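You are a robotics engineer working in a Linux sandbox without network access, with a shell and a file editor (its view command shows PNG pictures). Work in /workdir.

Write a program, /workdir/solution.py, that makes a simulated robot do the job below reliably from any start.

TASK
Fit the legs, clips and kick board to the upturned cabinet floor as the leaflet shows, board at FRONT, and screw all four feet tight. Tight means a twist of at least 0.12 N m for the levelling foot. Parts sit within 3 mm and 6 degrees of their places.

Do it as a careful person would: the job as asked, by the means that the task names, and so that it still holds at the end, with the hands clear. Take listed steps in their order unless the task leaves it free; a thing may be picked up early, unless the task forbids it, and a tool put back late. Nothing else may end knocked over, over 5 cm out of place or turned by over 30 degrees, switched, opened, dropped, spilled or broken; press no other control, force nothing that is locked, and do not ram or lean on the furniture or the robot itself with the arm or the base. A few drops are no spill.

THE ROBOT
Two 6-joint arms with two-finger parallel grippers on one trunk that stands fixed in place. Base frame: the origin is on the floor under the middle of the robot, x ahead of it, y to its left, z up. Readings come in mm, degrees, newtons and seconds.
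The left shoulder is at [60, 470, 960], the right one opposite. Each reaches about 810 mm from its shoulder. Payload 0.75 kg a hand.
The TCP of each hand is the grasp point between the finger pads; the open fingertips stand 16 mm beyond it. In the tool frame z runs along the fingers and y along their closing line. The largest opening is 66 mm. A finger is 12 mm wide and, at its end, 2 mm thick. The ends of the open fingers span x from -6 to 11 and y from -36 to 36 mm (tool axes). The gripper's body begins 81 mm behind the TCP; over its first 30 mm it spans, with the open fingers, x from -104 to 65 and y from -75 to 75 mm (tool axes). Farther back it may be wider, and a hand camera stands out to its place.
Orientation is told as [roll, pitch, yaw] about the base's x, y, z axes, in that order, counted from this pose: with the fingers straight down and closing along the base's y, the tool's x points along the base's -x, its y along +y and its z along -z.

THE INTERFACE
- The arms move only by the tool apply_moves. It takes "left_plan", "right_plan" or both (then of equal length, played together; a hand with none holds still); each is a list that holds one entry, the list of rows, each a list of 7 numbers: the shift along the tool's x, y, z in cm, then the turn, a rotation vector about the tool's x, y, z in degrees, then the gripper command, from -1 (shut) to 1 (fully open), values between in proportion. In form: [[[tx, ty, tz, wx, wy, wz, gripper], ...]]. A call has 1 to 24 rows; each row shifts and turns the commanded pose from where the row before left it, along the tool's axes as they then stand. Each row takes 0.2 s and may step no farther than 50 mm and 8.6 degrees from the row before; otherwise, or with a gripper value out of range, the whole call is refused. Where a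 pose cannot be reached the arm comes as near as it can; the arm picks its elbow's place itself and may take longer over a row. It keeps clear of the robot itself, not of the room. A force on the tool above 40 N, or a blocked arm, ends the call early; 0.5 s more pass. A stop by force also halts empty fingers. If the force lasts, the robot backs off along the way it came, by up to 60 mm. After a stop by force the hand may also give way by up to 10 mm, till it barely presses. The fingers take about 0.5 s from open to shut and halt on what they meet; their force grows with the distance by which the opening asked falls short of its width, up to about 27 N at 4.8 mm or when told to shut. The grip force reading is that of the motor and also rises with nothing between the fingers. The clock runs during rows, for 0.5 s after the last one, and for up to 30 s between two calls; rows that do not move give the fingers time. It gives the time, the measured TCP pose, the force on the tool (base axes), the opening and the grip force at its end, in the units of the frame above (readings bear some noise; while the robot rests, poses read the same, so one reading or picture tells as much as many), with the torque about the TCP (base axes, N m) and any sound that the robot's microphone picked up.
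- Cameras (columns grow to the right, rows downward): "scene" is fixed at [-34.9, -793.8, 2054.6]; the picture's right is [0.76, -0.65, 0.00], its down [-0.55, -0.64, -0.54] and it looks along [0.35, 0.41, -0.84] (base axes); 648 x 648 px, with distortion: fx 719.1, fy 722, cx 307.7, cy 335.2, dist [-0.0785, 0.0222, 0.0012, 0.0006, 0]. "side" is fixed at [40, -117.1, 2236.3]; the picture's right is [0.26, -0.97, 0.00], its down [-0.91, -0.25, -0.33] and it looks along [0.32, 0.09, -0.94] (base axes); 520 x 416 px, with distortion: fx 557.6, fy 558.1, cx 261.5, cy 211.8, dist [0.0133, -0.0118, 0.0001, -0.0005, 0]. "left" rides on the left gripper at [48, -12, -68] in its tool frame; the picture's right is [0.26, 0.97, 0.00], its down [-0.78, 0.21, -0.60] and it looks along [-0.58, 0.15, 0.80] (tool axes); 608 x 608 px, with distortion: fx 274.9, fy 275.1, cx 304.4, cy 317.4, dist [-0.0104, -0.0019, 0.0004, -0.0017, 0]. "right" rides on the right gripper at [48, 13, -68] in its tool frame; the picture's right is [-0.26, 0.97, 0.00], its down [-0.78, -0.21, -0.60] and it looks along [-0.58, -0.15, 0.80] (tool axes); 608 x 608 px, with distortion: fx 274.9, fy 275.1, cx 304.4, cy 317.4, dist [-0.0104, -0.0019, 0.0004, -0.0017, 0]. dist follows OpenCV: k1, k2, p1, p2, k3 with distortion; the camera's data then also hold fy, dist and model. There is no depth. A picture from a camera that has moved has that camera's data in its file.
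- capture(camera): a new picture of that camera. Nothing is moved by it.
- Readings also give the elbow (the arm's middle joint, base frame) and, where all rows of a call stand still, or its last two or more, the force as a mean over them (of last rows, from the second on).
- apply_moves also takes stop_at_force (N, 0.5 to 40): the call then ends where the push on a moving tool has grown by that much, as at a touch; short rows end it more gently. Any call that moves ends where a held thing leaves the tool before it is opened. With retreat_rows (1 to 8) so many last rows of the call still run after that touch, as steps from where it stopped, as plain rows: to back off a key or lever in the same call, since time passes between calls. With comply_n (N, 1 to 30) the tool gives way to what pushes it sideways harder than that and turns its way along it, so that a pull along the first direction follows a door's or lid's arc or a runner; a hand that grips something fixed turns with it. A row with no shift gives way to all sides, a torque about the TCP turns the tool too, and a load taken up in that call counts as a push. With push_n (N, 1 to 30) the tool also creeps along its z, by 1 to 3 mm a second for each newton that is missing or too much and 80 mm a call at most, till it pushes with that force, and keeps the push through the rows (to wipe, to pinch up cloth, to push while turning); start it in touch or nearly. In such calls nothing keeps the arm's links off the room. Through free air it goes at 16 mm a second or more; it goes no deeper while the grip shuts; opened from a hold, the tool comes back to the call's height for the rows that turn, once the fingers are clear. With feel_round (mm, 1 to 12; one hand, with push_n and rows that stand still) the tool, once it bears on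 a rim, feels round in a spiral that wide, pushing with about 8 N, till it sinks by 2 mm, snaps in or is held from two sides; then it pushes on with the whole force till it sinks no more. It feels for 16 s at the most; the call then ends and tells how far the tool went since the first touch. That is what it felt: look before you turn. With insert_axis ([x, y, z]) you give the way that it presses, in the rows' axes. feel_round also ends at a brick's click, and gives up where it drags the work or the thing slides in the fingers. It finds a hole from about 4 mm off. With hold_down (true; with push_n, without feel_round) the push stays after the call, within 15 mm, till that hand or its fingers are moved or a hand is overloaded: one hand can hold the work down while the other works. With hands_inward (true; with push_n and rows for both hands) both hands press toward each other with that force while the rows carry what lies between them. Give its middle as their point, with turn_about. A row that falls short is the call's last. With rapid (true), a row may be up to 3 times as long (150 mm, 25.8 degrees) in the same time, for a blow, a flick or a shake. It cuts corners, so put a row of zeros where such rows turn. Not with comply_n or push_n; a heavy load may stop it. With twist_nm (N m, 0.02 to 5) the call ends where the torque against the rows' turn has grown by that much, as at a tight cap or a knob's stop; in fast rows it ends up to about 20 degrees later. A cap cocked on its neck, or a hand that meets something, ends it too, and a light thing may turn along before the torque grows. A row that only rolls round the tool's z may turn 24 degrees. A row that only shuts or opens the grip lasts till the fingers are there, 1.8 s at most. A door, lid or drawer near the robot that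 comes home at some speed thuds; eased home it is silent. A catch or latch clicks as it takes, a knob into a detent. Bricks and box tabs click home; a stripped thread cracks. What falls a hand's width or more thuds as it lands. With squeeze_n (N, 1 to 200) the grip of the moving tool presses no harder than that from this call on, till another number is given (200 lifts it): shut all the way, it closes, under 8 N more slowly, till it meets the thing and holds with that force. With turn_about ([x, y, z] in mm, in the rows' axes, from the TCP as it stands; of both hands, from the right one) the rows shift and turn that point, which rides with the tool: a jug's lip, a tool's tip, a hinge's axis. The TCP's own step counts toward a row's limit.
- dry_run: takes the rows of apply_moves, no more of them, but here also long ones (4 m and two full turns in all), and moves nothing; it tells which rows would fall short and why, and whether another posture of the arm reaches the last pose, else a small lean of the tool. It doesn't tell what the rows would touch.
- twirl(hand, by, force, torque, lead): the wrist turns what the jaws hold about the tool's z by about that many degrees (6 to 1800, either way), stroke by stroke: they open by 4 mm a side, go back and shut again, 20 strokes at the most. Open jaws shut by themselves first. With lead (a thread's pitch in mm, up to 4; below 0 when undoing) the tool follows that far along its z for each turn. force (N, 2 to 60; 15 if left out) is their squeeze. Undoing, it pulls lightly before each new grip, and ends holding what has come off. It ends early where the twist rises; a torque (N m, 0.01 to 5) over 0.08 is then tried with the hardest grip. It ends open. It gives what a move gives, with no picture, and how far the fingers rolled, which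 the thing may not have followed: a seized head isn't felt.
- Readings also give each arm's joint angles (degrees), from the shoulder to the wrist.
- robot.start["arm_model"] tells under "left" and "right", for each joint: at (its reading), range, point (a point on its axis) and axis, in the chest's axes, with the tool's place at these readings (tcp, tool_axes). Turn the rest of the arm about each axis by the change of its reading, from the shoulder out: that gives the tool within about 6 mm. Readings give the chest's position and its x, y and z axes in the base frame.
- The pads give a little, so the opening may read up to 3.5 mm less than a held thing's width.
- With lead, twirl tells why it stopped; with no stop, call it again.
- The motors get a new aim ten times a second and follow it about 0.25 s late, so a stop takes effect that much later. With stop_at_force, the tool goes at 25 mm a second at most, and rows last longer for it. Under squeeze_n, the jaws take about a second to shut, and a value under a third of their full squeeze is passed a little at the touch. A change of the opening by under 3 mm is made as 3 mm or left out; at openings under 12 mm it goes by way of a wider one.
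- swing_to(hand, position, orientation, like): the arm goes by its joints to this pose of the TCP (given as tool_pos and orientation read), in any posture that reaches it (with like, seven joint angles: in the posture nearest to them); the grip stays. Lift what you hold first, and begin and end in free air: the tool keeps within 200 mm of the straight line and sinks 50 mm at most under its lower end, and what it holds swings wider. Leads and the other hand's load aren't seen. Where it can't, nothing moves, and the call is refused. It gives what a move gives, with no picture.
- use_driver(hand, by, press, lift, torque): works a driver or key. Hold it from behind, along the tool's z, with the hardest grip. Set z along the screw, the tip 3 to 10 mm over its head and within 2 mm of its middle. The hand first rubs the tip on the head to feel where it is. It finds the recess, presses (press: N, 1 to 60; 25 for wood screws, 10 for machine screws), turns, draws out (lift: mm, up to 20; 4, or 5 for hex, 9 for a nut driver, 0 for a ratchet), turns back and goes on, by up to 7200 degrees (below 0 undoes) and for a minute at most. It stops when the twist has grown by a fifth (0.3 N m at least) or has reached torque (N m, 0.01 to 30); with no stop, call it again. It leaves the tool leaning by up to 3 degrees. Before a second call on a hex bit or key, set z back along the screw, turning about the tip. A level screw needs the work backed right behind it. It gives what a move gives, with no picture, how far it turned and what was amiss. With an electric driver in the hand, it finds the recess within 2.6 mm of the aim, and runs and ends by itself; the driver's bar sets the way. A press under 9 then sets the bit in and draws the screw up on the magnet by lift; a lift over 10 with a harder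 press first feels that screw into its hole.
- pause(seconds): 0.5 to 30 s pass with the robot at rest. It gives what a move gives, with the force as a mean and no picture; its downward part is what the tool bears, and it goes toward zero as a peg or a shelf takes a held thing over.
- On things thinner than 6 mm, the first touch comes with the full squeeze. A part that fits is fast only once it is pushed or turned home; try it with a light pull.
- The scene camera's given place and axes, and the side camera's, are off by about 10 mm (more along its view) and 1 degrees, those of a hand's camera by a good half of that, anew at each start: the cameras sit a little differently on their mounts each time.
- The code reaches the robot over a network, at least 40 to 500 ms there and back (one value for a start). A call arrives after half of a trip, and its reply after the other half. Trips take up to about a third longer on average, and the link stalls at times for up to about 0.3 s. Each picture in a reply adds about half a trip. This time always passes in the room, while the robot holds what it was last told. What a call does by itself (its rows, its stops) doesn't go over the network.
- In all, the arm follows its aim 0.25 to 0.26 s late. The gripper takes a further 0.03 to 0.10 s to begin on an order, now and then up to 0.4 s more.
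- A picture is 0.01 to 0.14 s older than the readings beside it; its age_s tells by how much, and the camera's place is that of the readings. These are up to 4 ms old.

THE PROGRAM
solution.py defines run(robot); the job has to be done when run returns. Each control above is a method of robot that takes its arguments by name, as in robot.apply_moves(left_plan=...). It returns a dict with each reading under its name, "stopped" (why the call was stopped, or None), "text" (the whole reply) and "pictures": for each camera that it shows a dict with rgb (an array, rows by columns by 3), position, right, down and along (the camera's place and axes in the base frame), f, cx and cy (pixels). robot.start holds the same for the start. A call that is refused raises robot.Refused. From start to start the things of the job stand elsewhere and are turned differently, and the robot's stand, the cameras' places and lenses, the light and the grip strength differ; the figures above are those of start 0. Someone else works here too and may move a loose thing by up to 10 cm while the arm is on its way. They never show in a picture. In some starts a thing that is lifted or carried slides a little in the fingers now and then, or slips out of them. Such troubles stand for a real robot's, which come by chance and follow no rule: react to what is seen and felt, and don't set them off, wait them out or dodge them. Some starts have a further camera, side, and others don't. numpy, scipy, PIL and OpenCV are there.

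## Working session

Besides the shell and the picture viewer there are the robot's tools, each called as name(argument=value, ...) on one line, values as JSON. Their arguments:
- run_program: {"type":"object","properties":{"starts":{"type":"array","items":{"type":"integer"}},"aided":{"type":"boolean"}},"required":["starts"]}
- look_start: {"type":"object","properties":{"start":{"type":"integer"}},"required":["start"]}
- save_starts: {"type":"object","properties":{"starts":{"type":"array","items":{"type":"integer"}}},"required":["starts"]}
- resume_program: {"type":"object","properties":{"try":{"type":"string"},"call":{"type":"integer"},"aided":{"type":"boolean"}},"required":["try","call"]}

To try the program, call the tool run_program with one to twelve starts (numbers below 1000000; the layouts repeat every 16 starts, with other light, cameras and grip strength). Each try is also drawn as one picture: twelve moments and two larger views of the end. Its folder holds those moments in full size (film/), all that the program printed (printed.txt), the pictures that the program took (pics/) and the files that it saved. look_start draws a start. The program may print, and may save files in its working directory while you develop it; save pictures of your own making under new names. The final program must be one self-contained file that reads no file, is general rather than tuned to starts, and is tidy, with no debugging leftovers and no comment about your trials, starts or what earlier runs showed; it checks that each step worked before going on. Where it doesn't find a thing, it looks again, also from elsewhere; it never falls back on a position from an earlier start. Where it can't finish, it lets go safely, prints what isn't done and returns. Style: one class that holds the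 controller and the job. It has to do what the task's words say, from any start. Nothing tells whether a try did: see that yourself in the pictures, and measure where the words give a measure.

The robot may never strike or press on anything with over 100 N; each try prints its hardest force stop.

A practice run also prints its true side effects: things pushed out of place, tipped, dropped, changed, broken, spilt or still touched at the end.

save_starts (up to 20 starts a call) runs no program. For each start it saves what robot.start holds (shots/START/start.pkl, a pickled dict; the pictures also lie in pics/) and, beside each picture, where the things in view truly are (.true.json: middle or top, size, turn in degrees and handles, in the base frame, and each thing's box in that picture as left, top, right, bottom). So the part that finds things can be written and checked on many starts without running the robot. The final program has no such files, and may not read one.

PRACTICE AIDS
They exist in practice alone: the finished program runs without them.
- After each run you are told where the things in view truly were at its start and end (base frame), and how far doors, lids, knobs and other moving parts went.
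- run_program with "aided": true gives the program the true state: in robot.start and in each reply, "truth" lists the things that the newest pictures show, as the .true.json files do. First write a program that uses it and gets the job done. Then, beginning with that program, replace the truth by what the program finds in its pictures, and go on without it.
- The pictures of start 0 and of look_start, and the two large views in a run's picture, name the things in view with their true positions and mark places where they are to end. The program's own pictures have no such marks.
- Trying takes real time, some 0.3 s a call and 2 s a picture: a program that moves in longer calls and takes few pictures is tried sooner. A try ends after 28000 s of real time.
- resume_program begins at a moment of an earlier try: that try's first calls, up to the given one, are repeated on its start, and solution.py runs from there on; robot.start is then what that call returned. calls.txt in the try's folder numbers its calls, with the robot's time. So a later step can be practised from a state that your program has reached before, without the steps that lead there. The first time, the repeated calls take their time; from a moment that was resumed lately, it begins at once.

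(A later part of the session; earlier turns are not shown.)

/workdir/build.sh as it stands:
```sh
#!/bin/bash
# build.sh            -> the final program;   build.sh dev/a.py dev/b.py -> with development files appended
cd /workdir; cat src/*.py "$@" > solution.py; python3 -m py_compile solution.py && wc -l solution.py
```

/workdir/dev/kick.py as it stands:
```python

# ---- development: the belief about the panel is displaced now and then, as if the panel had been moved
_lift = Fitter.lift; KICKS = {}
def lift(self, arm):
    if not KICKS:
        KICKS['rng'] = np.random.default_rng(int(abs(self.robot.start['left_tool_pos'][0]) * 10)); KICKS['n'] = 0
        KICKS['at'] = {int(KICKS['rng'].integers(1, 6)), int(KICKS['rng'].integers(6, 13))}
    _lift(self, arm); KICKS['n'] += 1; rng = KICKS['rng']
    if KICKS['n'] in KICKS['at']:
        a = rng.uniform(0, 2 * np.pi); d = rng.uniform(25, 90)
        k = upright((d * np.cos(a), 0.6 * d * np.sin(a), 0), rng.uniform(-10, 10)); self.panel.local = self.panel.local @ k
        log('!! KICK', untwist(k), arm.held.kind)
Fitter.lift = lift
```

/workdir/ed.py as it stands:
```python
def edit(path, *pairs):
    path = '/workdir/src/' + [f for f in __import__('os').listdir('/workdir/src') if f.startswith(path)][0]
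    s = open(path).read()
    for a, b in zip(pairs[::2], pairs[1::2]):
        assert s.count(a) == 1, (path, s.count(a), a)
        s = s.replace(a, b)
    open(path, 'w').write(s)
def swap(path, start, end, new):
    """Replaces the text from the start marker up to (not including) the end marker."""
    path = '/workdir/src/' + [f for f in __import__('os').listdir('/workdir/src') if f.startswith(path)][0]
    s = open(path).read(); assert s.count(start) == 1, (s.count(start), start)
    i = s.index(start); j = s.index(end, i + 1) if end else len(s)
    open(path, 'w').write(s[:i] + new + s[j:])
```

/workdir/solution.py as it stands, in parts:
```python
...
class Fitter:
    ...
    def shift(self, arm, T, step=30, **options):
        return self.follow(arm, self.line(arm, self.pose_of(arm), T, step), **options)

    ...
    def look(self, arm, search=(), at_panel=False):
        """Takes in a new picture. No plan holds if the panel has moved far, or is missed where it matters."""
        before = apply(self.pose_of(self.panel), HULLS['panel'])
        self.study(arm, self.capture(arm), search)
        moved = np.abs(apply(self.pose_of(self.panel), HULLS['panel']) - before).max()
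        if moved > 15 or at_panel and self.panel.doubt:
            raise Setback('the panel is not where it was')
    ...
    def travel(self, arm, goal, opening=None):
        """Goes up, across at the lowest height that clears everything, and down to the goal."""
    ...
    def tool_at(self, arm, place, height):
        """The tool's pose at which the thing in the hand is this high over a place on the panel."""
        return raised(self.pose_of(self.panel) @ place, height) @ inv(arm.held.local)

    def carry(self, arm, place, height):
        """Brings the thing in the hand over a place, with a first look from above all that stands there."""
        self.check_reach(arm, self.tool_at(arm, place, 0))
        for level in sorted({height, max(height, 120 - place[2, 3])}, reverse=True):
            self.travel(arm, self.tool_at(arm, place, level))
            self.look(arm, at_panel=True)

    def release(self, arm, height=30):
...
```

```bash
cd /workdir && cat > /tmp/e.py <<'EOF'
from ed import *
edit('80', """        for level in sorted({height, max(height, 120 - place[2, 3])}, reverse=True):
            self.travel(arm, self.tool_at(arm, place, level))
            self.look(arm, at_panel=True)
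""", """        clear = max(height, 120 - place[2, 3])
        self.travel(arm, self.tool_at(arm, place, clear))
        self.look(arm, at_panel=True)
        if clear > height:
            self.shift(arm, self.tool_at(arm, place, height))
            self.look(arm, at_panel=True)
""")
EOF
PYTHONPATH=/workdir python3 /tmp/e.py; ./build.sh dev/rec.py dev/wrap.py dev/kick.py && python3 -c "import ast;ast.parse(open('solution.py').read())"; rm -rf src_bak_025; cp -r src src_bak_025; du -sh runs; df -h /workdir | tail -1
```

```text
2139 solution.py
7.7G	runs
/dev/vda        252G  9.9G   72G  13% /
```

run_program(starts=[66,70,73,76,77,79,80,82,83,84], aided=true)

```text
start 66: the program ran to its end; ended at 2569 s after 885 calls; force stops 0; side effects: none; picture: runs/025_start66/film.png
truly, at the start (base frame, mm): cabinet floor panel middle [537.0, -7.0, 769.0], turned -95.0 degrees; cabinet leg middle [406.0, -221.0, 793.0], turned -78.0 degrees; cabinet leg middle [425.0, -313.0, 793.0], turned -106.0 degrees; cabinet leg middle [488.0, -209.0, 793.0], turned -80.0 degrees; cabinet leg middle [497.0, -289.0, 793.0], turned -104.0 degrees; kick board clip middle [484.0, 350.0, 757.0], turned -115.0 degrees; kick board clip middle [585.0, 307.0, 757.0], turned -94.0 degrees; oak kick board middle [526.0, 220.0, 804.0], turned 180.0 degrees; levelling foot middle [566.0, -222.0, 768.0], turned -87.0 degrees; levelling foot middle [586.0, -298.0, 768.0], turned -99.0 degrees; levelling foot middle [642.0, -216.0, 768.0], turned -65.0 degrees; levelling foot middle [671.0, -297.0, 768.0], turned -85.0 degrees; board rest middle [526.0, 226.0, 763.0], turned 180.0 degrees; bearing ring middle [430.0, 425.0, 754.0], turned -90.0 degrees; cartridge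 nut middle [520.0, 425.0, 759.0], turned -90.0 degrees
truly, at the end (base frame, mm): cabinet floor panel middle [536.0, -7.0, 769.0], turned -95.0 degrees; cabinet leg middle [633.0, 90.0, 815.0], turned -5.0 degrees; cabinet leg middle [614.0, -120.0, 815.0], turned -95.0 degrees; cabinet leg middle [469.0, -107.0, 815.0], turned -5.0 degrees; cabinet leg middle [487.0, 102.0, 815.0], turned -96.0 degrees; kick board clip middle [458.0, -106.0, 799.0], turned -95.0 degrees; kick board clip middle [475.0, 104.0, 799.0], turned -96.0 degrees; oak kick board middle [432.0, 2.0, 814.0], turned -95.0 degrees; levelling foot middle [614.0, -120.0, 850.0], turned -72.0 degrees; levelling foot middle [633.0, 90.0, 850.0], turned -102.0 degrees; levelling foot middle [469.0, -107.0, 850.0], turned -68.0 degrees; levelling foot middle [487.0, 102.0, 850.0], turned -81.0 degrees; bearing ring middle [430.0, 425.0, 754.0], turned -90.0 degrees; bearing ring middle [430.0, 510.0, 754.0], turned -90.0 degrees; faucet cartridge middle [518.0, 510.0, 782.0], turned -90.0 degrees; cartridge nut middle [520.0, 425.0, 759.0], turned -90.0 degrees
All parts are in place and all feet are tight.
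calls 885 time 2569.2 undone [] failures 4

start 70: the program ran to its end; ended at 1993 s after 764 calls; force stops 0; side effects: none; picture: runs/025_start70/film.png
truly, at the start (base frame, mm): cabinet floor panel middle [534.0, -12.0, 769.0], turned -85.0 degrees; cabinet leg middle [430.0, -206.0, 793.0], turned -95.0 degrees; cabinet leg middle [425.0, -311.0, 793.0], turned -90.0 degrees; cabinet leg middle [492.0, -224.0, 793.0], turned -89.0 degrees; cabinet leg middle [495.0, -317.0, 793.0], turned -111.0 degrees; kick board clip middle [436.0, 316.0, 757.0], turned -117.0 degrees; kick board clip middle [539.0, 319.0, 757.0], turned -56.0 degrees; oak kick board middle [495.0, 191.0, 804.0], turned -177.0 degrees; levelling foot middle [562.0, -210.0, 768.0], turned -88.0 degrees; levelling foot middle [582.0, -307.0, 768.0], turned -121.0 degrees; levelling foot middle [639.0, -219.0, 768.0], turned -87.0 degrees; levelling foot middle [696.0, -324.0, 768.0], turned -92.0 degrees; board rest middle [495.0, 197.0, 763.0], turned -177.0 degrees
truly, at the end (base frame, mm): cabinet floor panel middle [533.0, -13.0, 769.0], turned -86.0 degrees; cabinet leg middle [612.0, 98.0, 815.0], turned 4.0 degrees; cabinet leg middle [629.0, -111.0, 815.0], turned -86.0 degrees; cabinet leg middle [483.0, -122.0, 815.0], turned -85.0 degrees; cabinet leg middle [467.0, 87.0, 815.0], turned -87.0 degrees; kick board clip middle [456.0, 86.0, 799.0], turned -85.0 degrees; kick board clip middle [472.0, -124.0, 799.0], turned -84.0 degrees; oak kick board middle [429.0, -22.0, 814.0], turned -86.0 degrees; levelling foot middle [467.0, 87.0, 850.0], turned -83.0 degrees; levelling foot middle [612.0, 98.0, 850.0], turned -83.0 degrees; levelling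 foot middle [483.0, -122.0, 850.0], turned -82.0 degrees; levelling foot middle [629.0, -111.0, 850.0], turned -77.0 degrees; bearing ring middle [430.0, 425.0, 754.0], turned -90.0 degrees; bearing ring middle [430.0, 510.0, 754.0], turned -90.0 degrees; faucet cartridge middle [518.0, 510.0, 782.0], turned -90.0 degrees; cartridge nut middle [520.0, 425.0, 759.0], turned -90.0 degrees
All parts are in place and all feet are tight.
calls 764 time 1993.4 undone [] failures 5

start 73: the program ran to its end; ended at 2090 s after 753 calls; force stops 3, the hardest at 40 N; side effects: none; picture: runs/025_start73/film.png
truly, at the start (base frame, mm): cabinet floor panel middle [564.0, -10.0, 769.0], turned -82.0 degrees; cabinet leg middle [374.0, -103.0, 793.0], turned -80.0 degrees; cabinet leg middle [370.0, -196.0, 793.0], turned -85.0 degrees; cabinet leg middle [466.0, -225.0, 793.0], turned -97.0 degrees; cabinet leg middle [450.0, -316.0, 793.0], turned -81.0 degrees; kick board clip middle [500.0, 294.0, 757.0], turned -89.0 degrees; kick board clip middle [632.0, 309.0, 757.0], turned -99.0 degrees; oak kick board middle [509.0, 214.0, 804.0], turned 178.0 degrees; levelling foot middle [553.0, -218.0, 768.0], turned -96.0 degrees; levelling foot middle [589.0, -289.0, 768.0], turned -89.0 degrees; levelling foot middle [648.0, -221.0, 768.0], turned -89.0 degrees; levelling foot middle [675.0, -316.0, 768.0], turned -72.0 degrees; board rest middle [509.0, 220.0, 763.0], turned 178.0 degrees
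truly, at the end (base frame, mm): cabinet floor panel middle [563.0, -11.0, 769.0], turned -82.0 degrees; cabinet leg middle [636.0, 105.0, 815.0], turned -82.0 degrees; cabinet leg middle [665.0, -103.0, 815.0], turned -82.0 degrees; cabinet leg middle [520.0, -123.0, 815.0], turned -82.0 degrees; cabinet leg middle [491.0, 85.0, 815.0], turned -82.0 degrees; kick board clip middle [479.0, 83.0, 799.0], turned -81.0 degrees; kick board clip middle [509.0, -125.0, 799.0], turned -80.0 degrees; oak kick board middle [460.0, -26.0, 814.0], turned -82.0 degrees; levelling foot middle [491.0, 85.0, 850.0], turned -101.0 degrees; levelling foot middle [665.0, -103.0, 850.0], turned -117.0 degrees; levelling foot middle [520.0, -123.0, 850.0], turned -72.0 degrees; levelling foot middle [636.0, 105.0, 850.0], turned -72.0 degrees; bearing ring middle [430.0, 425.0, 754.0], turned -90.0 degrees; bearing ring middle [430.0, 510.0, 754.0], turned -90.0 degrees; faucet cartridge middle [518.0, 510.0, 782.0], turned -90.0 degrees; cartridge nut middle [520.0, 425.0, 759.0], turned -90.0 degrees
All parts are in place and all feet are tight.
calls 753 time 2089.7 undone [] failures 2

start 76: the program ran to its end; ended at 2255 s after 850 calls; force stops 6, the hardest at 40 N; side effects: none; picture: runs/025_start76/film.png
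truly, at the start (base frame, mm): cabinet floor panel middle [537.0, -12.0, 769.0], turned -96.0 degrees; cabinet leg middle [393.0, -227.0, 793.0], turned -88.0 degrees; cabinet leg middle [410.0, -300.0, 793.0], turned -107.0 degrees; cabinet leg middle [507.0, -220.0, 793.0], turned -93.0 degrees; cabinet leg middle [488.0, -299.0, 793.0], turned -106.0 degrees; kick board clip middle [444.0, 298.0, 757.0], turned -76.0 degrees; kick board clip middle [629.0, 334.0, 757.0], turned -118.0 degrees; oak kick board middle [528.0, 196.0, 804.0], turned 177.0 degrees; levelling foot middle [597.0, -223.0, 768.0], turned -89.0 degrees; levelling foot middle [593.0, -322.0, 768.0], turned -92.0 degrees; levelling foot middle [671.0, -217.0, 768.0], turned -85.0 degrees; levelling foot middle [668.0, -313.0, 768.0], turned -111.0 degrees; board rest middle [528.0, 203.0, 763.0], turned 177.0 degrees; bearing ring middle [430.0, 425.0, 754.0], turned -90.0 degrees; cartridge nut middle [520.0, 425.0, 759.0], turned -90.0 degrees
truly, at the end (base frame, mm): cabinet floor panel middle [536.0, -13.0, 769.0], turned -97.0 degrees; cabinet leg middle [466.0, -110.0, 815.0], turned -96.0 degrees; cabinet leg middle [635.0, 82.0, 815.0], turned -98.0 degrees; cabinet leg middle [491.0, 98.0, 815.0], turned -97.0 degrees; cabinet leg middle [612.0, -127.0, 815.0], turned -96.0 degrees; kick board clip middle [479.0, 100.0, 799.0], turned -96.0 degrees; kick board clip middle [454.0, -109.0, 799.0], turned -95.0 degrees; oak kick board middle [432.0, -1.0, 814.0], turned -97.0 degrees; levelling foot middle [612.0, -127.0, 850.0], turned -75.0 degrees; levelling foot middle [635.0, 82.0, 850.0], turned -110.0 degrees; levelling foot middle [466.0, -110.0, 850.0], turned -99.0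 degrees; levelling foot middle [491.0, 98.0, 850.0], turned -109.0 degrees; bearing ring middle [430.0, 425.0, 754.0], turned -90.0 degrees; bearing ring middle [430.0, 510.0, 754.0], turned -90.0 degrees; faucet cartridge middle [518.0, 510.0, 782.0], turned -90.0 degrees; cartridge nut middle [520.0, 425.0, 759.0], turned -90.0 degrees
All parts are in place and all feet are tight.
calls 850 time 2254.9 undone [] failures 5

start 77: the program ran to its end; ended at 1799 s after 713 calls; force stops 0; side effects: none; picture: runs/025_start77/film.png
truly, at the start (base frame, mm): cabinet floor panel middle [514.0, -11.0, 769.0], turned -93.0 degrees; cabinet leg middle [414.0, -215.0, 793.0], turned -61.0 degrees; cabinet leg middle [415.0, -318.0, 793.0], turned -85.0 degrees; cabinet leg middle [511.0, -211.0, 793.0], turned -85.0 degrees; cabinet leg middle [500.0, -329.0, 793.0], turned -85.0 degrees; kick board clip middle [448.0, 323.0, 757.0], turned -68.0 degrees; kick board clip middle [605.0, 306.0, 757.0], turned -107.0 degrees; oak kick board middle [571.0, 218.0, 804.0], turned -178.0 degrees; levelling foot middle [582.0, -219.0, 768.0], turned -91.0 degrees; levelling foot middle [588.0, -295.0, 768.0], turned -99.0 degrees; levelling foot middle [669.0, -221.0, 768.0], turned -89.0 degrees; levelling foot middle [744.0, -282.0, 768.0], turned -70.0 degrees; board rest middle [571.0, 225.0, 763.0], turned -178.0 degrees; bearing ring middle [430.0, 425.0, 754.0], turned -90.0 degrees; cartridge nut middle [520.0, 425.0, 759.0], turned -90.0 degrees
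truly, at the end (base frame, mm): cabinet floor panel middle [514.0, -11.0, 769.0], turned -93.0 degrees; cabinet leg middle [606.0, 90.0, 815.0], turned -3.0 degrees; cabinet leg middle [460.0, 96.0, 815.0], turned -93.0 degrees; cabinet leg middle [597.0, -120.0, 815.0], turned -92.0 degrees; cabinet leg middle [451.0, -113.0, 815.0], turned -3.0 degrees; kick board clip middle [449.0, 96.0, 799.0], turned -91.0 degrees; kick board clip middle [439.0, -113.0, 799.0], turned -90.0 degrees; oak kick board middle [409.0, -8.0, 814.0], turned -93.0 degrees; levelling foot middle [597.0, -120.0, 850.0], turned -33.0 degrees; levelling foot middle [606.0, 90.0, 850.0], turned -93.0 degrees; levelling foot middle [460.0, 96.0, 850.0], turned -84.0 degrees; levelling foot middle [451.0, -113.0, 850.0], turned -71.0 degrees; bearing ring middle [430.0, 425.0, 754.0], turned -90.0 degrees; bearing ring middle [430.0, 510.0, 754.0], turned -90.0 degrees; faucet cartridge middle [518.0, 510.0, 782.0], turned -90.0 degrees; cartridge nut middle [520.0, 425.0, 759.0], turned -90.0 degrees
All parts are in place and all feet are tight.
calls 713 time 1798.8 undone [] failures 3

start 79: the program ran to its end; ended at 2035 s after 729 calls; force stops 0; side effects: none; picture: runs/025_start79/film.png
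truly, at the start (base frame, mm): cabinet floor panel middle [494.0, -3.0, 769.0], turned -84.0 degrees; cabinet leg middle [377.0, -204.0, 793.0], turned -96.0 degrees; cabinet leg middle [420.0, -282.0, 793.0], turned -125.0 degrees; cabinet leg middle [506.0, -210.0, 793.0], turned -85.0 degrees; cabinet leg middle [501.0, -299.0, 793.0], turned -110.0 degrees; kick board clip middle [427.0, 314.0, 757.0], turned -96.0 degrees; kick board clip middle [554.0, 322.0, 757.0], turned -108.0 degrees; oak kick board middle [502.0, 205.0, 804.0], turned 175.0 degrees; levelling foot middle [591.0, -228.0, 768.0], turned -82.0 degrees; levelling foot middle [586.0, -303.0, 768.0], turned -91.0 degrees; levelling foot middle [674.0, -229.0, 768.0], turned -89.0 degrees; levelling foot middle [754.0, -303.0, 768.0], turned -81.0 degrees; board rest middle [503.0, 212.0, 763.0], turned 175.0 degrees; bearing ring middle [430.0, 425.0, 754.0], turned -90.0 degrees; cartridge nut middle [520.0, 425.0, 759.0], turned -90.0 degrees
truly, at the end (base frame, mm): cabinet floor panel middle [491.0, -6.0, 769.0], turned -85.0 degrees; cabinet leg middle [570.0, 107.0, 815.0], turned 4.0 degrees; cabinet leg middle [589.0, -102.0, 815.0], turned -85.0 degrees; cabinet leg middle [443.0, -116.0, 815.0], turned -85.0 degrees; cabinet leg middle [424.0, 93.0, 815.0], turned -84.0 degrees; kick board clip middle [412.0, 92.0, 799.0], turned -84.0 degrees; kick board clip middle [431.0, -117.0, 799.0], turned -83.0 degrees; oak kick board middle [387.0, -16.0, 814.0], turned -85.0 degrees; levelling foot middle [424.0, 93.0, 850.0], turned -38.0 degrees; levelling foot middle [570.0, 107.0, 850.0], turned -34.0 degrees; levelling foot middle [589.0, -102.0, 850.0], turned -73.0 degrees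; levelling foot middle [443.0, -116.0, 850.0], turned -80.0 degrees; bearing ring middle [430.0, 425.0, 754.0], turned -90.0 degrees; bearing ring middle [430.0, 510.0, 754.0], turned -90.0 degrees; faucet cartridge middle [518.0, 510.0, 782.0], turned -90.0 degrees; cartridge nut middle [520.0, 425.0, 759.0], turned -90.0 degrees
All parts are in place and all feet are tight.
calls 729 time 2035.3 undone [] failures 2

start 80: the program ran to its end; ended at 2282 s after 795 calls; force stops 0; side effects: none; picture: runs/025_start80/film.png
truly, at the start (base frame, mm): cabinet floor panel middle [559.0, -23.0, 769.0], turned -92.0 degrees; cabinet leg middle [375.0, -182.0, 793.0], turned -89.0 degrees; cabinet leg middle [414.0, -253.0, 793.0], turned -71.0 degrees; cabinet leg middle [507.0, -218.0, 793.0], turned -86.0 degrees; cabinet leg middle [500.0, -291.0, 793.0], turned -103.0 degrees; kick board clip middle [498.0, 341.0, 757.0], turned -118.0 degrees; kick board clip middle [616.0, 315.0, 757.0], turned -62.0 degrees; oak kick board middle [499.0, 194.0, 804.0], turned 165.0 degrees; levelling foot middle [588.0, -225.0, 768.0], turned -110.0 degrees; levelling foot middle [593.0, -304.0, 768.0], turned -95.0 degrees; levelling foot middle [694.0, -227.0, 768.0], turned -84.0 degrees; levelling foot middle [702.0, -318.0, 768.0], turned -82.0 degrees; board rest middle [500.0, 201.0, 763.0], turned 165.0 degrees; bearing ring middle [430.0, 425.0, 754.0], turned -90.0 degrees
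truly, at the end (base frame, mm): cabinet floor panel middle [559.0, -23.0, 769.0], turned -92.0 degrees; cabinet leg middle [650.0, 79.0, 815.0], turned -2.0 degrees; cabinet leg middle [643.0, -131.0, 815.0], turned -92.0 degrees; cabinet leg middle [498.0, -127.0, 815.0], turned -92.0 degrees; cabinet leg middle [504.0, 83.0, 815.0], turned -92.0 degrees; kick board clip middle [487.0, -127.0, 799.0], turned -90.0 degrees; kick board clip middle [493.0, 83.0, 799.0], turned -90.0 degrees; oak kick board middle [456.0, -21.0, 814.0], turned -92.0 degrees; levelling foot middle [504.0, 83.0, 850.0], turned -112.0 degrees; levelling foot middle [650.0, 79.0, 850.0], turned -98.0 degrees; levelling foot middle [498.0, -127.0, 850.0], turned -96.0 degrees; levelling foot middle [643.0, -131.0, 850.0], turned -65.0 degrees; bearing ring middle [430.0, 425.0, 754.0], turned -90.0 degrees; bearing ring middle [430.0, 510.0, 754.0], turned -90.0 degrees; faucet cartridge middle [518.0, 510.0, 782.0], turned -90.0 degrees; cartridge nut middle [520.0, 425.0, 759.0], turned -90.0 degrees
All parts are in place and all feet are tight.
calls 795 time 2282.2 undone [] failures 3

start 82: the program ran to its end; ended at 1979 s after 764 calls; force stops 0; side effects: none; picture: runs/025_start82/film.png
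truly, at the start (base frame, mm): cabinet floor panel middle [537.0, -7.0, 769.0], turned -95.0 degrees; cabinet leg middle [406.0, -221.0, 793.0], turned -78.0 degrees; cabinet leg middle [425.0, -313.0, 793.0], turned -106.0 degrees; cabinet leg middle [488.0, -209.0, 793.0], turned -80.0 degrees; cabinet leg middle [497.0, -289.0, 793.0], turned -104.0 degrees; kick board clip middle [484.0, 350.0, 757.0], turned -115.0 degrees; kick board clip middle [585.0, 307.0, 757.0], turned -94.0 degrees; oak kick board middle [526.0, 220.0, 804.0], turned 180.0 degrees; levelling foot middle [566.0, -222.0, 768.0], turned -87.0 degrees; levelling foot middle [586.0, -298.0, 768.0], turned -99.0 degrees; levelling foot middle [642.0, -216.0, 768.0], turned -65.0 degrees; levelling foot middle [671.0, -297.0, 768.0], turned -85.0 degrees; board rest middle [526.0, 226.0, 763.0], turned 180.0 degrees; bearing ring middle [430.0, 425.0, 754.0], turned -90.0 degrees; cartridge nut middle [520.0, 425.0, 759.0], turned -90.0 degrees
truly, at the end (base frame, mm): cabinet floor panel middle [536.0, -7.0, 769.0], turned -95.0 degrees; cabinet leg middle [632.0, 91.0, 815.0], turned -5.0 degrees; cabinet leg middle [615.0, -119.0, 815.0], turned -95.0 degrees; cabinet leg middle [470.0, -107.0, 815.0], turned -4.0 degrees; cabinet leg middle [487.0, 102.0, 815.0], turned -96.0 degrees; kick board clip middle [458.0, -106.0, 799.0], turned -92.0 degrees; kick board clip middle [476.0, 103.0, 799.0], turned -95.0 degrees; oak kick board middle [432.0, 1.0, 814.0], turned -95.0 degrees; levelling foot middle [615.0, -119.0, 850.0], turned -70.0 degrees; levelling foot middle [632.0, 91.0, 850.0], turned -103.0 degrees; levelling foot middle [470.0, -107.0, 850.0], turned -78.0 degrees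; levelling foot middle [487.0, 102.0, 850.0], turned -81.0 degrees; bearing ring middle [430.0, 425.0, 754.0], turned -90.0 degrees; bearing ring middle [430.0, 510.0, 754.0], turned -90.0 degrees; faucet cartridge middle [518.0, 510.0, 782.0], turned -90.0 degrees; cartridge nut middle [520.0, 425.0, 759.0], turned -90.0 degrees
All parts are in place and all feet are tight.
calls 764 time 1978.7 undone [] failures 2

start 83: the program ran to its end; ended at 2099 s after 800 calls; force stops 0; side effects: none; picture: runs/025_start83/film.png
truly, at the start (base frame, mm): cabinet floor panel middle [567.0, 49.0, 769.0], turned -88.0 degrees; cabinet leg middle [386.0, -143.0, 793.0], turned -56.0 degrees; cabinet leg middle [380.0, -237.0, 793.0], turned -83.0 degrees; cabinet leg middle [465.0, -162.0, 793.0], turned -108.0 degrees; cabinet leg middle [476.0, -266.0, 793.0], turned -87.0 degrees; kick board clip middle [472.0, 397.0, 757.0], turned -65.0 degrees; kick board clip middle [603.0, 374.0, 757.0], turned -91.0 degrees; oak kick board middle [494.0, 253.0, 804.0], turned -173.0 degrees; levelling foot middle [560.0, -162.0, 768.0], turned -75.0 degrees; levelling foot middle [565.0, -266.0, 768.0], turned -81.0 degrees; levelling foot middle [656.0, -176.0, 768.0], turned -92.0 degrees; levelling foot middle [700.0, -262.0, 768.0], turned -77.0 degrees; board rest middle [493.0, 260.0, 763.0], turned -173.0 degrees
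truly, at the end (base frame, mm): cabinet floor panel middle [565.0, 49.0, 769.0], turned -88.0 degrees; cabinet leg middle [650.0, 157.0, 815.0], turned 2.0 degrees; cabinet leg middle [657.0, -53.0, 815.0], turned 1.0 degrees; cabinet leg middle [504.0, 152.0, 815.0], turned 1.0 degrees; cabinet leg middle [511.0, -58.0, 815.0], turned -89.0 degrees; kick board clip middle [493.0, 151.0, 799.0], turned -88.0 degrees; kick board clip middle [500.0, -59.0, 799.0], turned -88.0 degrees; oak kick board middle [462.0, 45.0, 814.0], turned -88.0 degrees; levelling foot middle [657.0, -53.0, 850.0], turned -93.0 degrees; levelling foot middle [650.0, 157.0, 850.0], turned -38.0 degrees; levelling foot middle [504.0, 152.0, 850.0], turned -97.0 degrees; levelling foot middle [511.0, -58.0, 850.0], turned -67.0 degrees; bearing ring middle [430.0, 475.0, 754.0], turned -90.0 degrees; bearing ring middle [430.0, 560.0, 754.0], turned -90.0 degrees; cartridge nut middle [520.0, 475.0, 759.0], turned -90.0 degrees; faucet cartridge middle [518.0, 560.0, 782.0], turned -90.0 degrees
All parts are in place and all feet are tight.
calls 800 time 2099.2 undone [] failures 2

start 84: the program ran to its end; ended at 2041 s after 791 calls; force stops 0; side effects: none; picture: runs/025_start84/film.png
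truly, at the start (base frame, mm): cabinet floor panel middle [524.0, -3.0, 769.0], turned -89.0 degrees; cabinet leg middle [420.0, -215.0, 793.0], turned -92.0 degrees; cabinet leg middle [416.0, -301.0, 793.0], turned -87.0 degrees; cabinet leg middle [511.0, -216.0, 793.0], turned -95.0 degrees; cabinet leg middle [505.0, -294.0, 793.0], turned -88.0 degrees; kick board clip middle [409.0, 321.0, 757.0], turned -89.0 degrees; kick board clip middle [612.0, 326.0, 757.0], turned -95.0 degrees; oak kick board middle [529.0, 199.0, 804.0], turned 179.0 degrees; levelling foot middle [581.0, -219.0, 768.0], turned -82.0 degrees; levelling foot middle [580.0, -309.0, 768.0], turned -82.0 degrees; levelling foot middle [747.0, -203.0, 768.0], turned -81.0 degrees; levelling foot middle [690.0, -294.0, 768.0], turned -113.0 degrees; board rest middle [530.0, 205.0, 763.0], turned 179.0 degrees
truly, at the end (base frame, mm): cabinet floor panel middle [523.0, -4.0, 769.0], turned -89.0 degrees; cabinet leg middle [610.0, 102.0, 815.0], turned 0.0 degrees; cabinet leg middle [613.0, -108.0, 815.0], turned -89.0 degrees; cabinet leg middle [467.0, -110.0, 815.0], turned -90.0 degrees; cabinet leg middle [464.0, 100.0, 815.0], turned -90.0 degrees; kick board clip middle [455.0, -110.0, 799.0], turned -89.0 degrees; kick board clip middle [452.0, 100.0, 799.0], turned -90.0 degrees; oak kick board middle [418.0, -5.0, 814.0], turned -90.0 degrees; levelling foot middle [613.0, -108.0, 850.0], turned -92.0 degrees; levelling foot middle [610.0, 102.0, 850.0], turned -103.0 degrees; levelling foot middle [467.0, -110.0, 850.0], turned -107.0 degrees; levelling foot middle [464.0, 100.0, 850.0], turned -92.0 degrees; bearing ring middle [430.0, 425.0, 754.0], turned -90.0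 degrees; bearing ring middle [430.0, 510.0, 754.0], turned -90.0 degrees; faucet cartridge middle [518.0, 510.0, 782.0], turned -90.0 degrees; cartridge nut middle [520.0, 425.0, 759.0], turned -90.0 degrees
All parts are in place and all feet are tight.
calls 791 time 2040.8 undone [] failures 2
```

```bash
cd /workdir; for d in runs/025_start*; do echo "== $d"; grep -E 'SETBACK|KICK|search|Traceback|heard|left the tool' $d/debug.txt | sed -E 's/ +/ /g' | cut -c1-90 | tr '\n' ';'; echo; done; python3 dev/endoff.py runs/024_start{67,68,69,71,72,74,75,78,81} runs/025_start* | cut -c1-120
```

```text
== runs/025_start66
[35] !! KICK [-62.54 35.74 0. 0. 0. -3.91] leg;[37] SETBACK the panel is not where it was;[38] search ['panel'];[77] SETBACK the hand is held up;[89] SETBACK the hand is held up;[311] !! KICK [68. 5.16 0. 0. 0. 9.11] board;[340] SETBACK the panel is not where it was;[341] search ['panel'];
== runs/025_start70
[35] !! KICK [-66.72 14.86 0. 0. 0. 1.81] leg;[37] SETBACK the panel is not where it was;[215] SETBACK a clip is not where it was;[217] search ['clip'];[248] SETBACK the front left clip does not sit right;[303] SETBACK the front board does not sit right;[340] !! KICK [-21.11 -40.28 0. 0. 0. -1.03] foot;[342] SETBACK the panel is not where it was;[343] search ['panel'];
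== runs/025_start73
[66] !! KICK [-6.9 27.63 0. 0. 0. 8.4 ] leg;[68] SETBACK the panel is not where it was;[165] !! KICK [ 74.51 -11.47 0. 0. 0. -0.03] clip;[168] SETBACK the panel is not where it was;
== runs/025_start76
[84] !! KICK [ 21.04 -19.63 0. 0. 0. 0.3 ] leg;[86] SETBACK the panel is not where it was;[344] !! KICK [ 34.49 -20.75 0. 0. 0. -4.95] foot;[346] SETBACK the panel is not where it was;[368] SETBACK the panel is not where it was;[370] SETBACK the panel is not where it was;[372] SETBACK the panel is not where it was;[373] search ['panel'];[377] search ['panel'];[379] search ['panel'];[382] search ['panel'];
== runs/025_start77
[34] !! KICK [ 20.73 -16.7 0. 0. 0. 6.72] leg;[36] SETBACK the panel is not where it was;[393] !! KICK [19.51 41.87 0. 0. 0. 9.13] foot;[415] SETBACK the panel is not where it was;[417] SETBACK the panel is not where it was;
== runs/025_start79
[90] !! KICK [19.75 27.64 0. 0. 0. -9.47] leg;[92] SETBACK the panel is not where it was;[405] !! KICK [53.97 20.08 0. 0. 0. 7.41] foot;[427] SETBACK the panel is not where it was;[428] search ['panel'];[430] search ['panel'];
== runs/025_start80
[100] !! KICK [-56.16 16.1 0. 0. 0. -9.75] leg;[102] SETBACK the panel is not where it was;[103] search ['panel'];[302] !! stopped: stopped in row 6 (right hand): the held thing left the tool; the command;[303] SETBACK a board slipped out of the fingers;[305] search ['board'];[307] search ['board'];[354] !! KICK [ 62.12 -11.51 0. 0. 0. -8.22] foot;[356] SETBACK the panel is not where it was;[357] search ['panel'];
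== runs/025_start82
[143] !! KICK [-31.86 22.29 0. 0. 0. 6.58] leg;[145] SETBACK the panel is not where it was;[223] !! KICK [-25.57 12.88 0. 0. 0. 2.37] clip;[225] SETBACK the panel is not where it was;
== runs/025_start83
[66] !! KICK [-70.77 2.09 0. 0. 0. -4.69] leg;[68] SETBACK the panel is not where it was;[265] !! KICK [-37.95 -40.57 0. 0. 0. -0.83] board;[268] SETBACK the panel is not where it was;
== runs/025_start84
[108] !! KICK [ 17.85 -17.1 0. 0. 0. 0.24] leg;[110] SETBACK the panel is not where it was;[192] !! KICK [ 4.53 -45.26 0. 0. 0. -0.52] leg;[194] SETBACK the panel is not where it was;
024_start67 9  board +0.2 +1.4 t0 clip -0.7 clip -1.7 | seen ['[1.02', '0.59', '0.35', '0.06']
024_start68 9  board -2.0 +0.3 t0 clip +0.4 clip +0.4 | seen ['[-1.37', '-0.37', '0.23', '0.08']
024_start69 9  board +1.0 -0.9 t0 clip +2.3 clip +1.3 | seen ['[', '0.99', '-1.07', '0.12']
024_start71 9  board +0.9 -0.5 t0 clip +1.3 clip +1.3 | seen ['[', '1.29', '-0.82', '0.22']
024_start72 9  board +1.0 -1.0 t0 clip +2.0 clip +1.0 | seen ['[', '1.15', '-0.86', '0.25']
024_start74 9  board +1.4 -0.9 t0 clip +1.0 clip +1.0 | seen ['[', '1.52', '-0.83', '0.21']
024_start75 9  board -1.7 -1.0 t0 clip +3.5 clip +4.5 | seen ['[-0.88', '-1.94', '0.09', '0.14']
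024_start78 9  board -0.4 -0.0 t0 clip -0.6 clip +1.4 | seen ['[', '0.19', '-0.63', '0.25']
024_start81 9  board +0.5 -0.0 t0 clip +0.7 clip +0.7 | seen ['[', '1.62', '-0.9', '0.14']
025_start66 9  board -0.3 +0.3 t0 clip +0.0 clip -1.0 | seen ['[', '0.05', '0.2', '0.13']
025_start70 9  board -0.2 -0.7 t0 clip +0.5 clip +1.5 | seen ['[', '0.62', '-1.11', '0.17']
025_start73 9  board -0.2 -0.6 t0 clip +1.1 clip +2.1 | seen ['[', '0.43', '-0.97', '0.38']
025_start76 9  board -0.7 -0.3 t0 clip +0.5 clip +1.5 | seen ['[-0.69', '-1.3', '0.22', '0.02']
025_start77 9  board -0.6 -1.4 t0 clip +1.5 clip +2.5 | seen ['[-0.03', '-1.33', '0.43', '0.1']
025_start79 9  board -1.0 -0.4 t0 clip +0.7 clip +1.7 | seen ['[-0.38', '-0.42', '0.37', '0.15']
025_start80 9  board +1.2 -0.5 t0 clip +1.7 clip +1.7 | seen ['[', '1.55', '-1.13', '0.38']
025_start82 9  board -0.4 -0.3 t0 clip +2.6 clip -0.4 | seen ['[', '0.7', '-1.34', '0.3']
025_start83 9  board +0.5 -0.5 t0 clip +0.1 clip +0.1 | seen ['[', '1.4', '-0.79', '0.11']
025_start84 9  board -1.4 +0.8 t0 clip +0.2 clip -0.8 | seen ['[-0.27', '0.08', '0.07', '0.18']
```

```bash
cd /workdir && ls && cat build.sh && wc -l src/*
```

```text
__pycache__
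an1.py
an2.py
ba2.pkl
build.sh
calib.pkl
cams007.pkl
dev
ed.py
fits.py
geo.pkl
mont.py
mv.py
offs.sh
par.sh
pics
resume.txt
runs
seg.sh
shots
solution.py
src
src_bak1
src_bak_015
src_bak_018
src_bak_020
src_bak_023
src_bak_024
src_bak_025
start0
sum.sh
summ.py
tr.py
v
why.sh
#!/bin/bash
# build.sh            -> the final program;   build.sh dev/a.py dev/b.py -> with development files appended
cd /workdir; cat src/*.py "$@" > solution.py; python3 -m py_compile solution.py && wc -l solution.py
   166 src/10_geometry.py
   281 src/20_shapes.py
   224 src/30_pictures.py
    91 src/32_seeds.py
    23 src/35_routes.py
   203 src/40_state.py
   175 src/50_motion.py
   283 src/60_seeing.py
   175 src/70_planning.py
   434 src/80_handling.py
  2055 total
```

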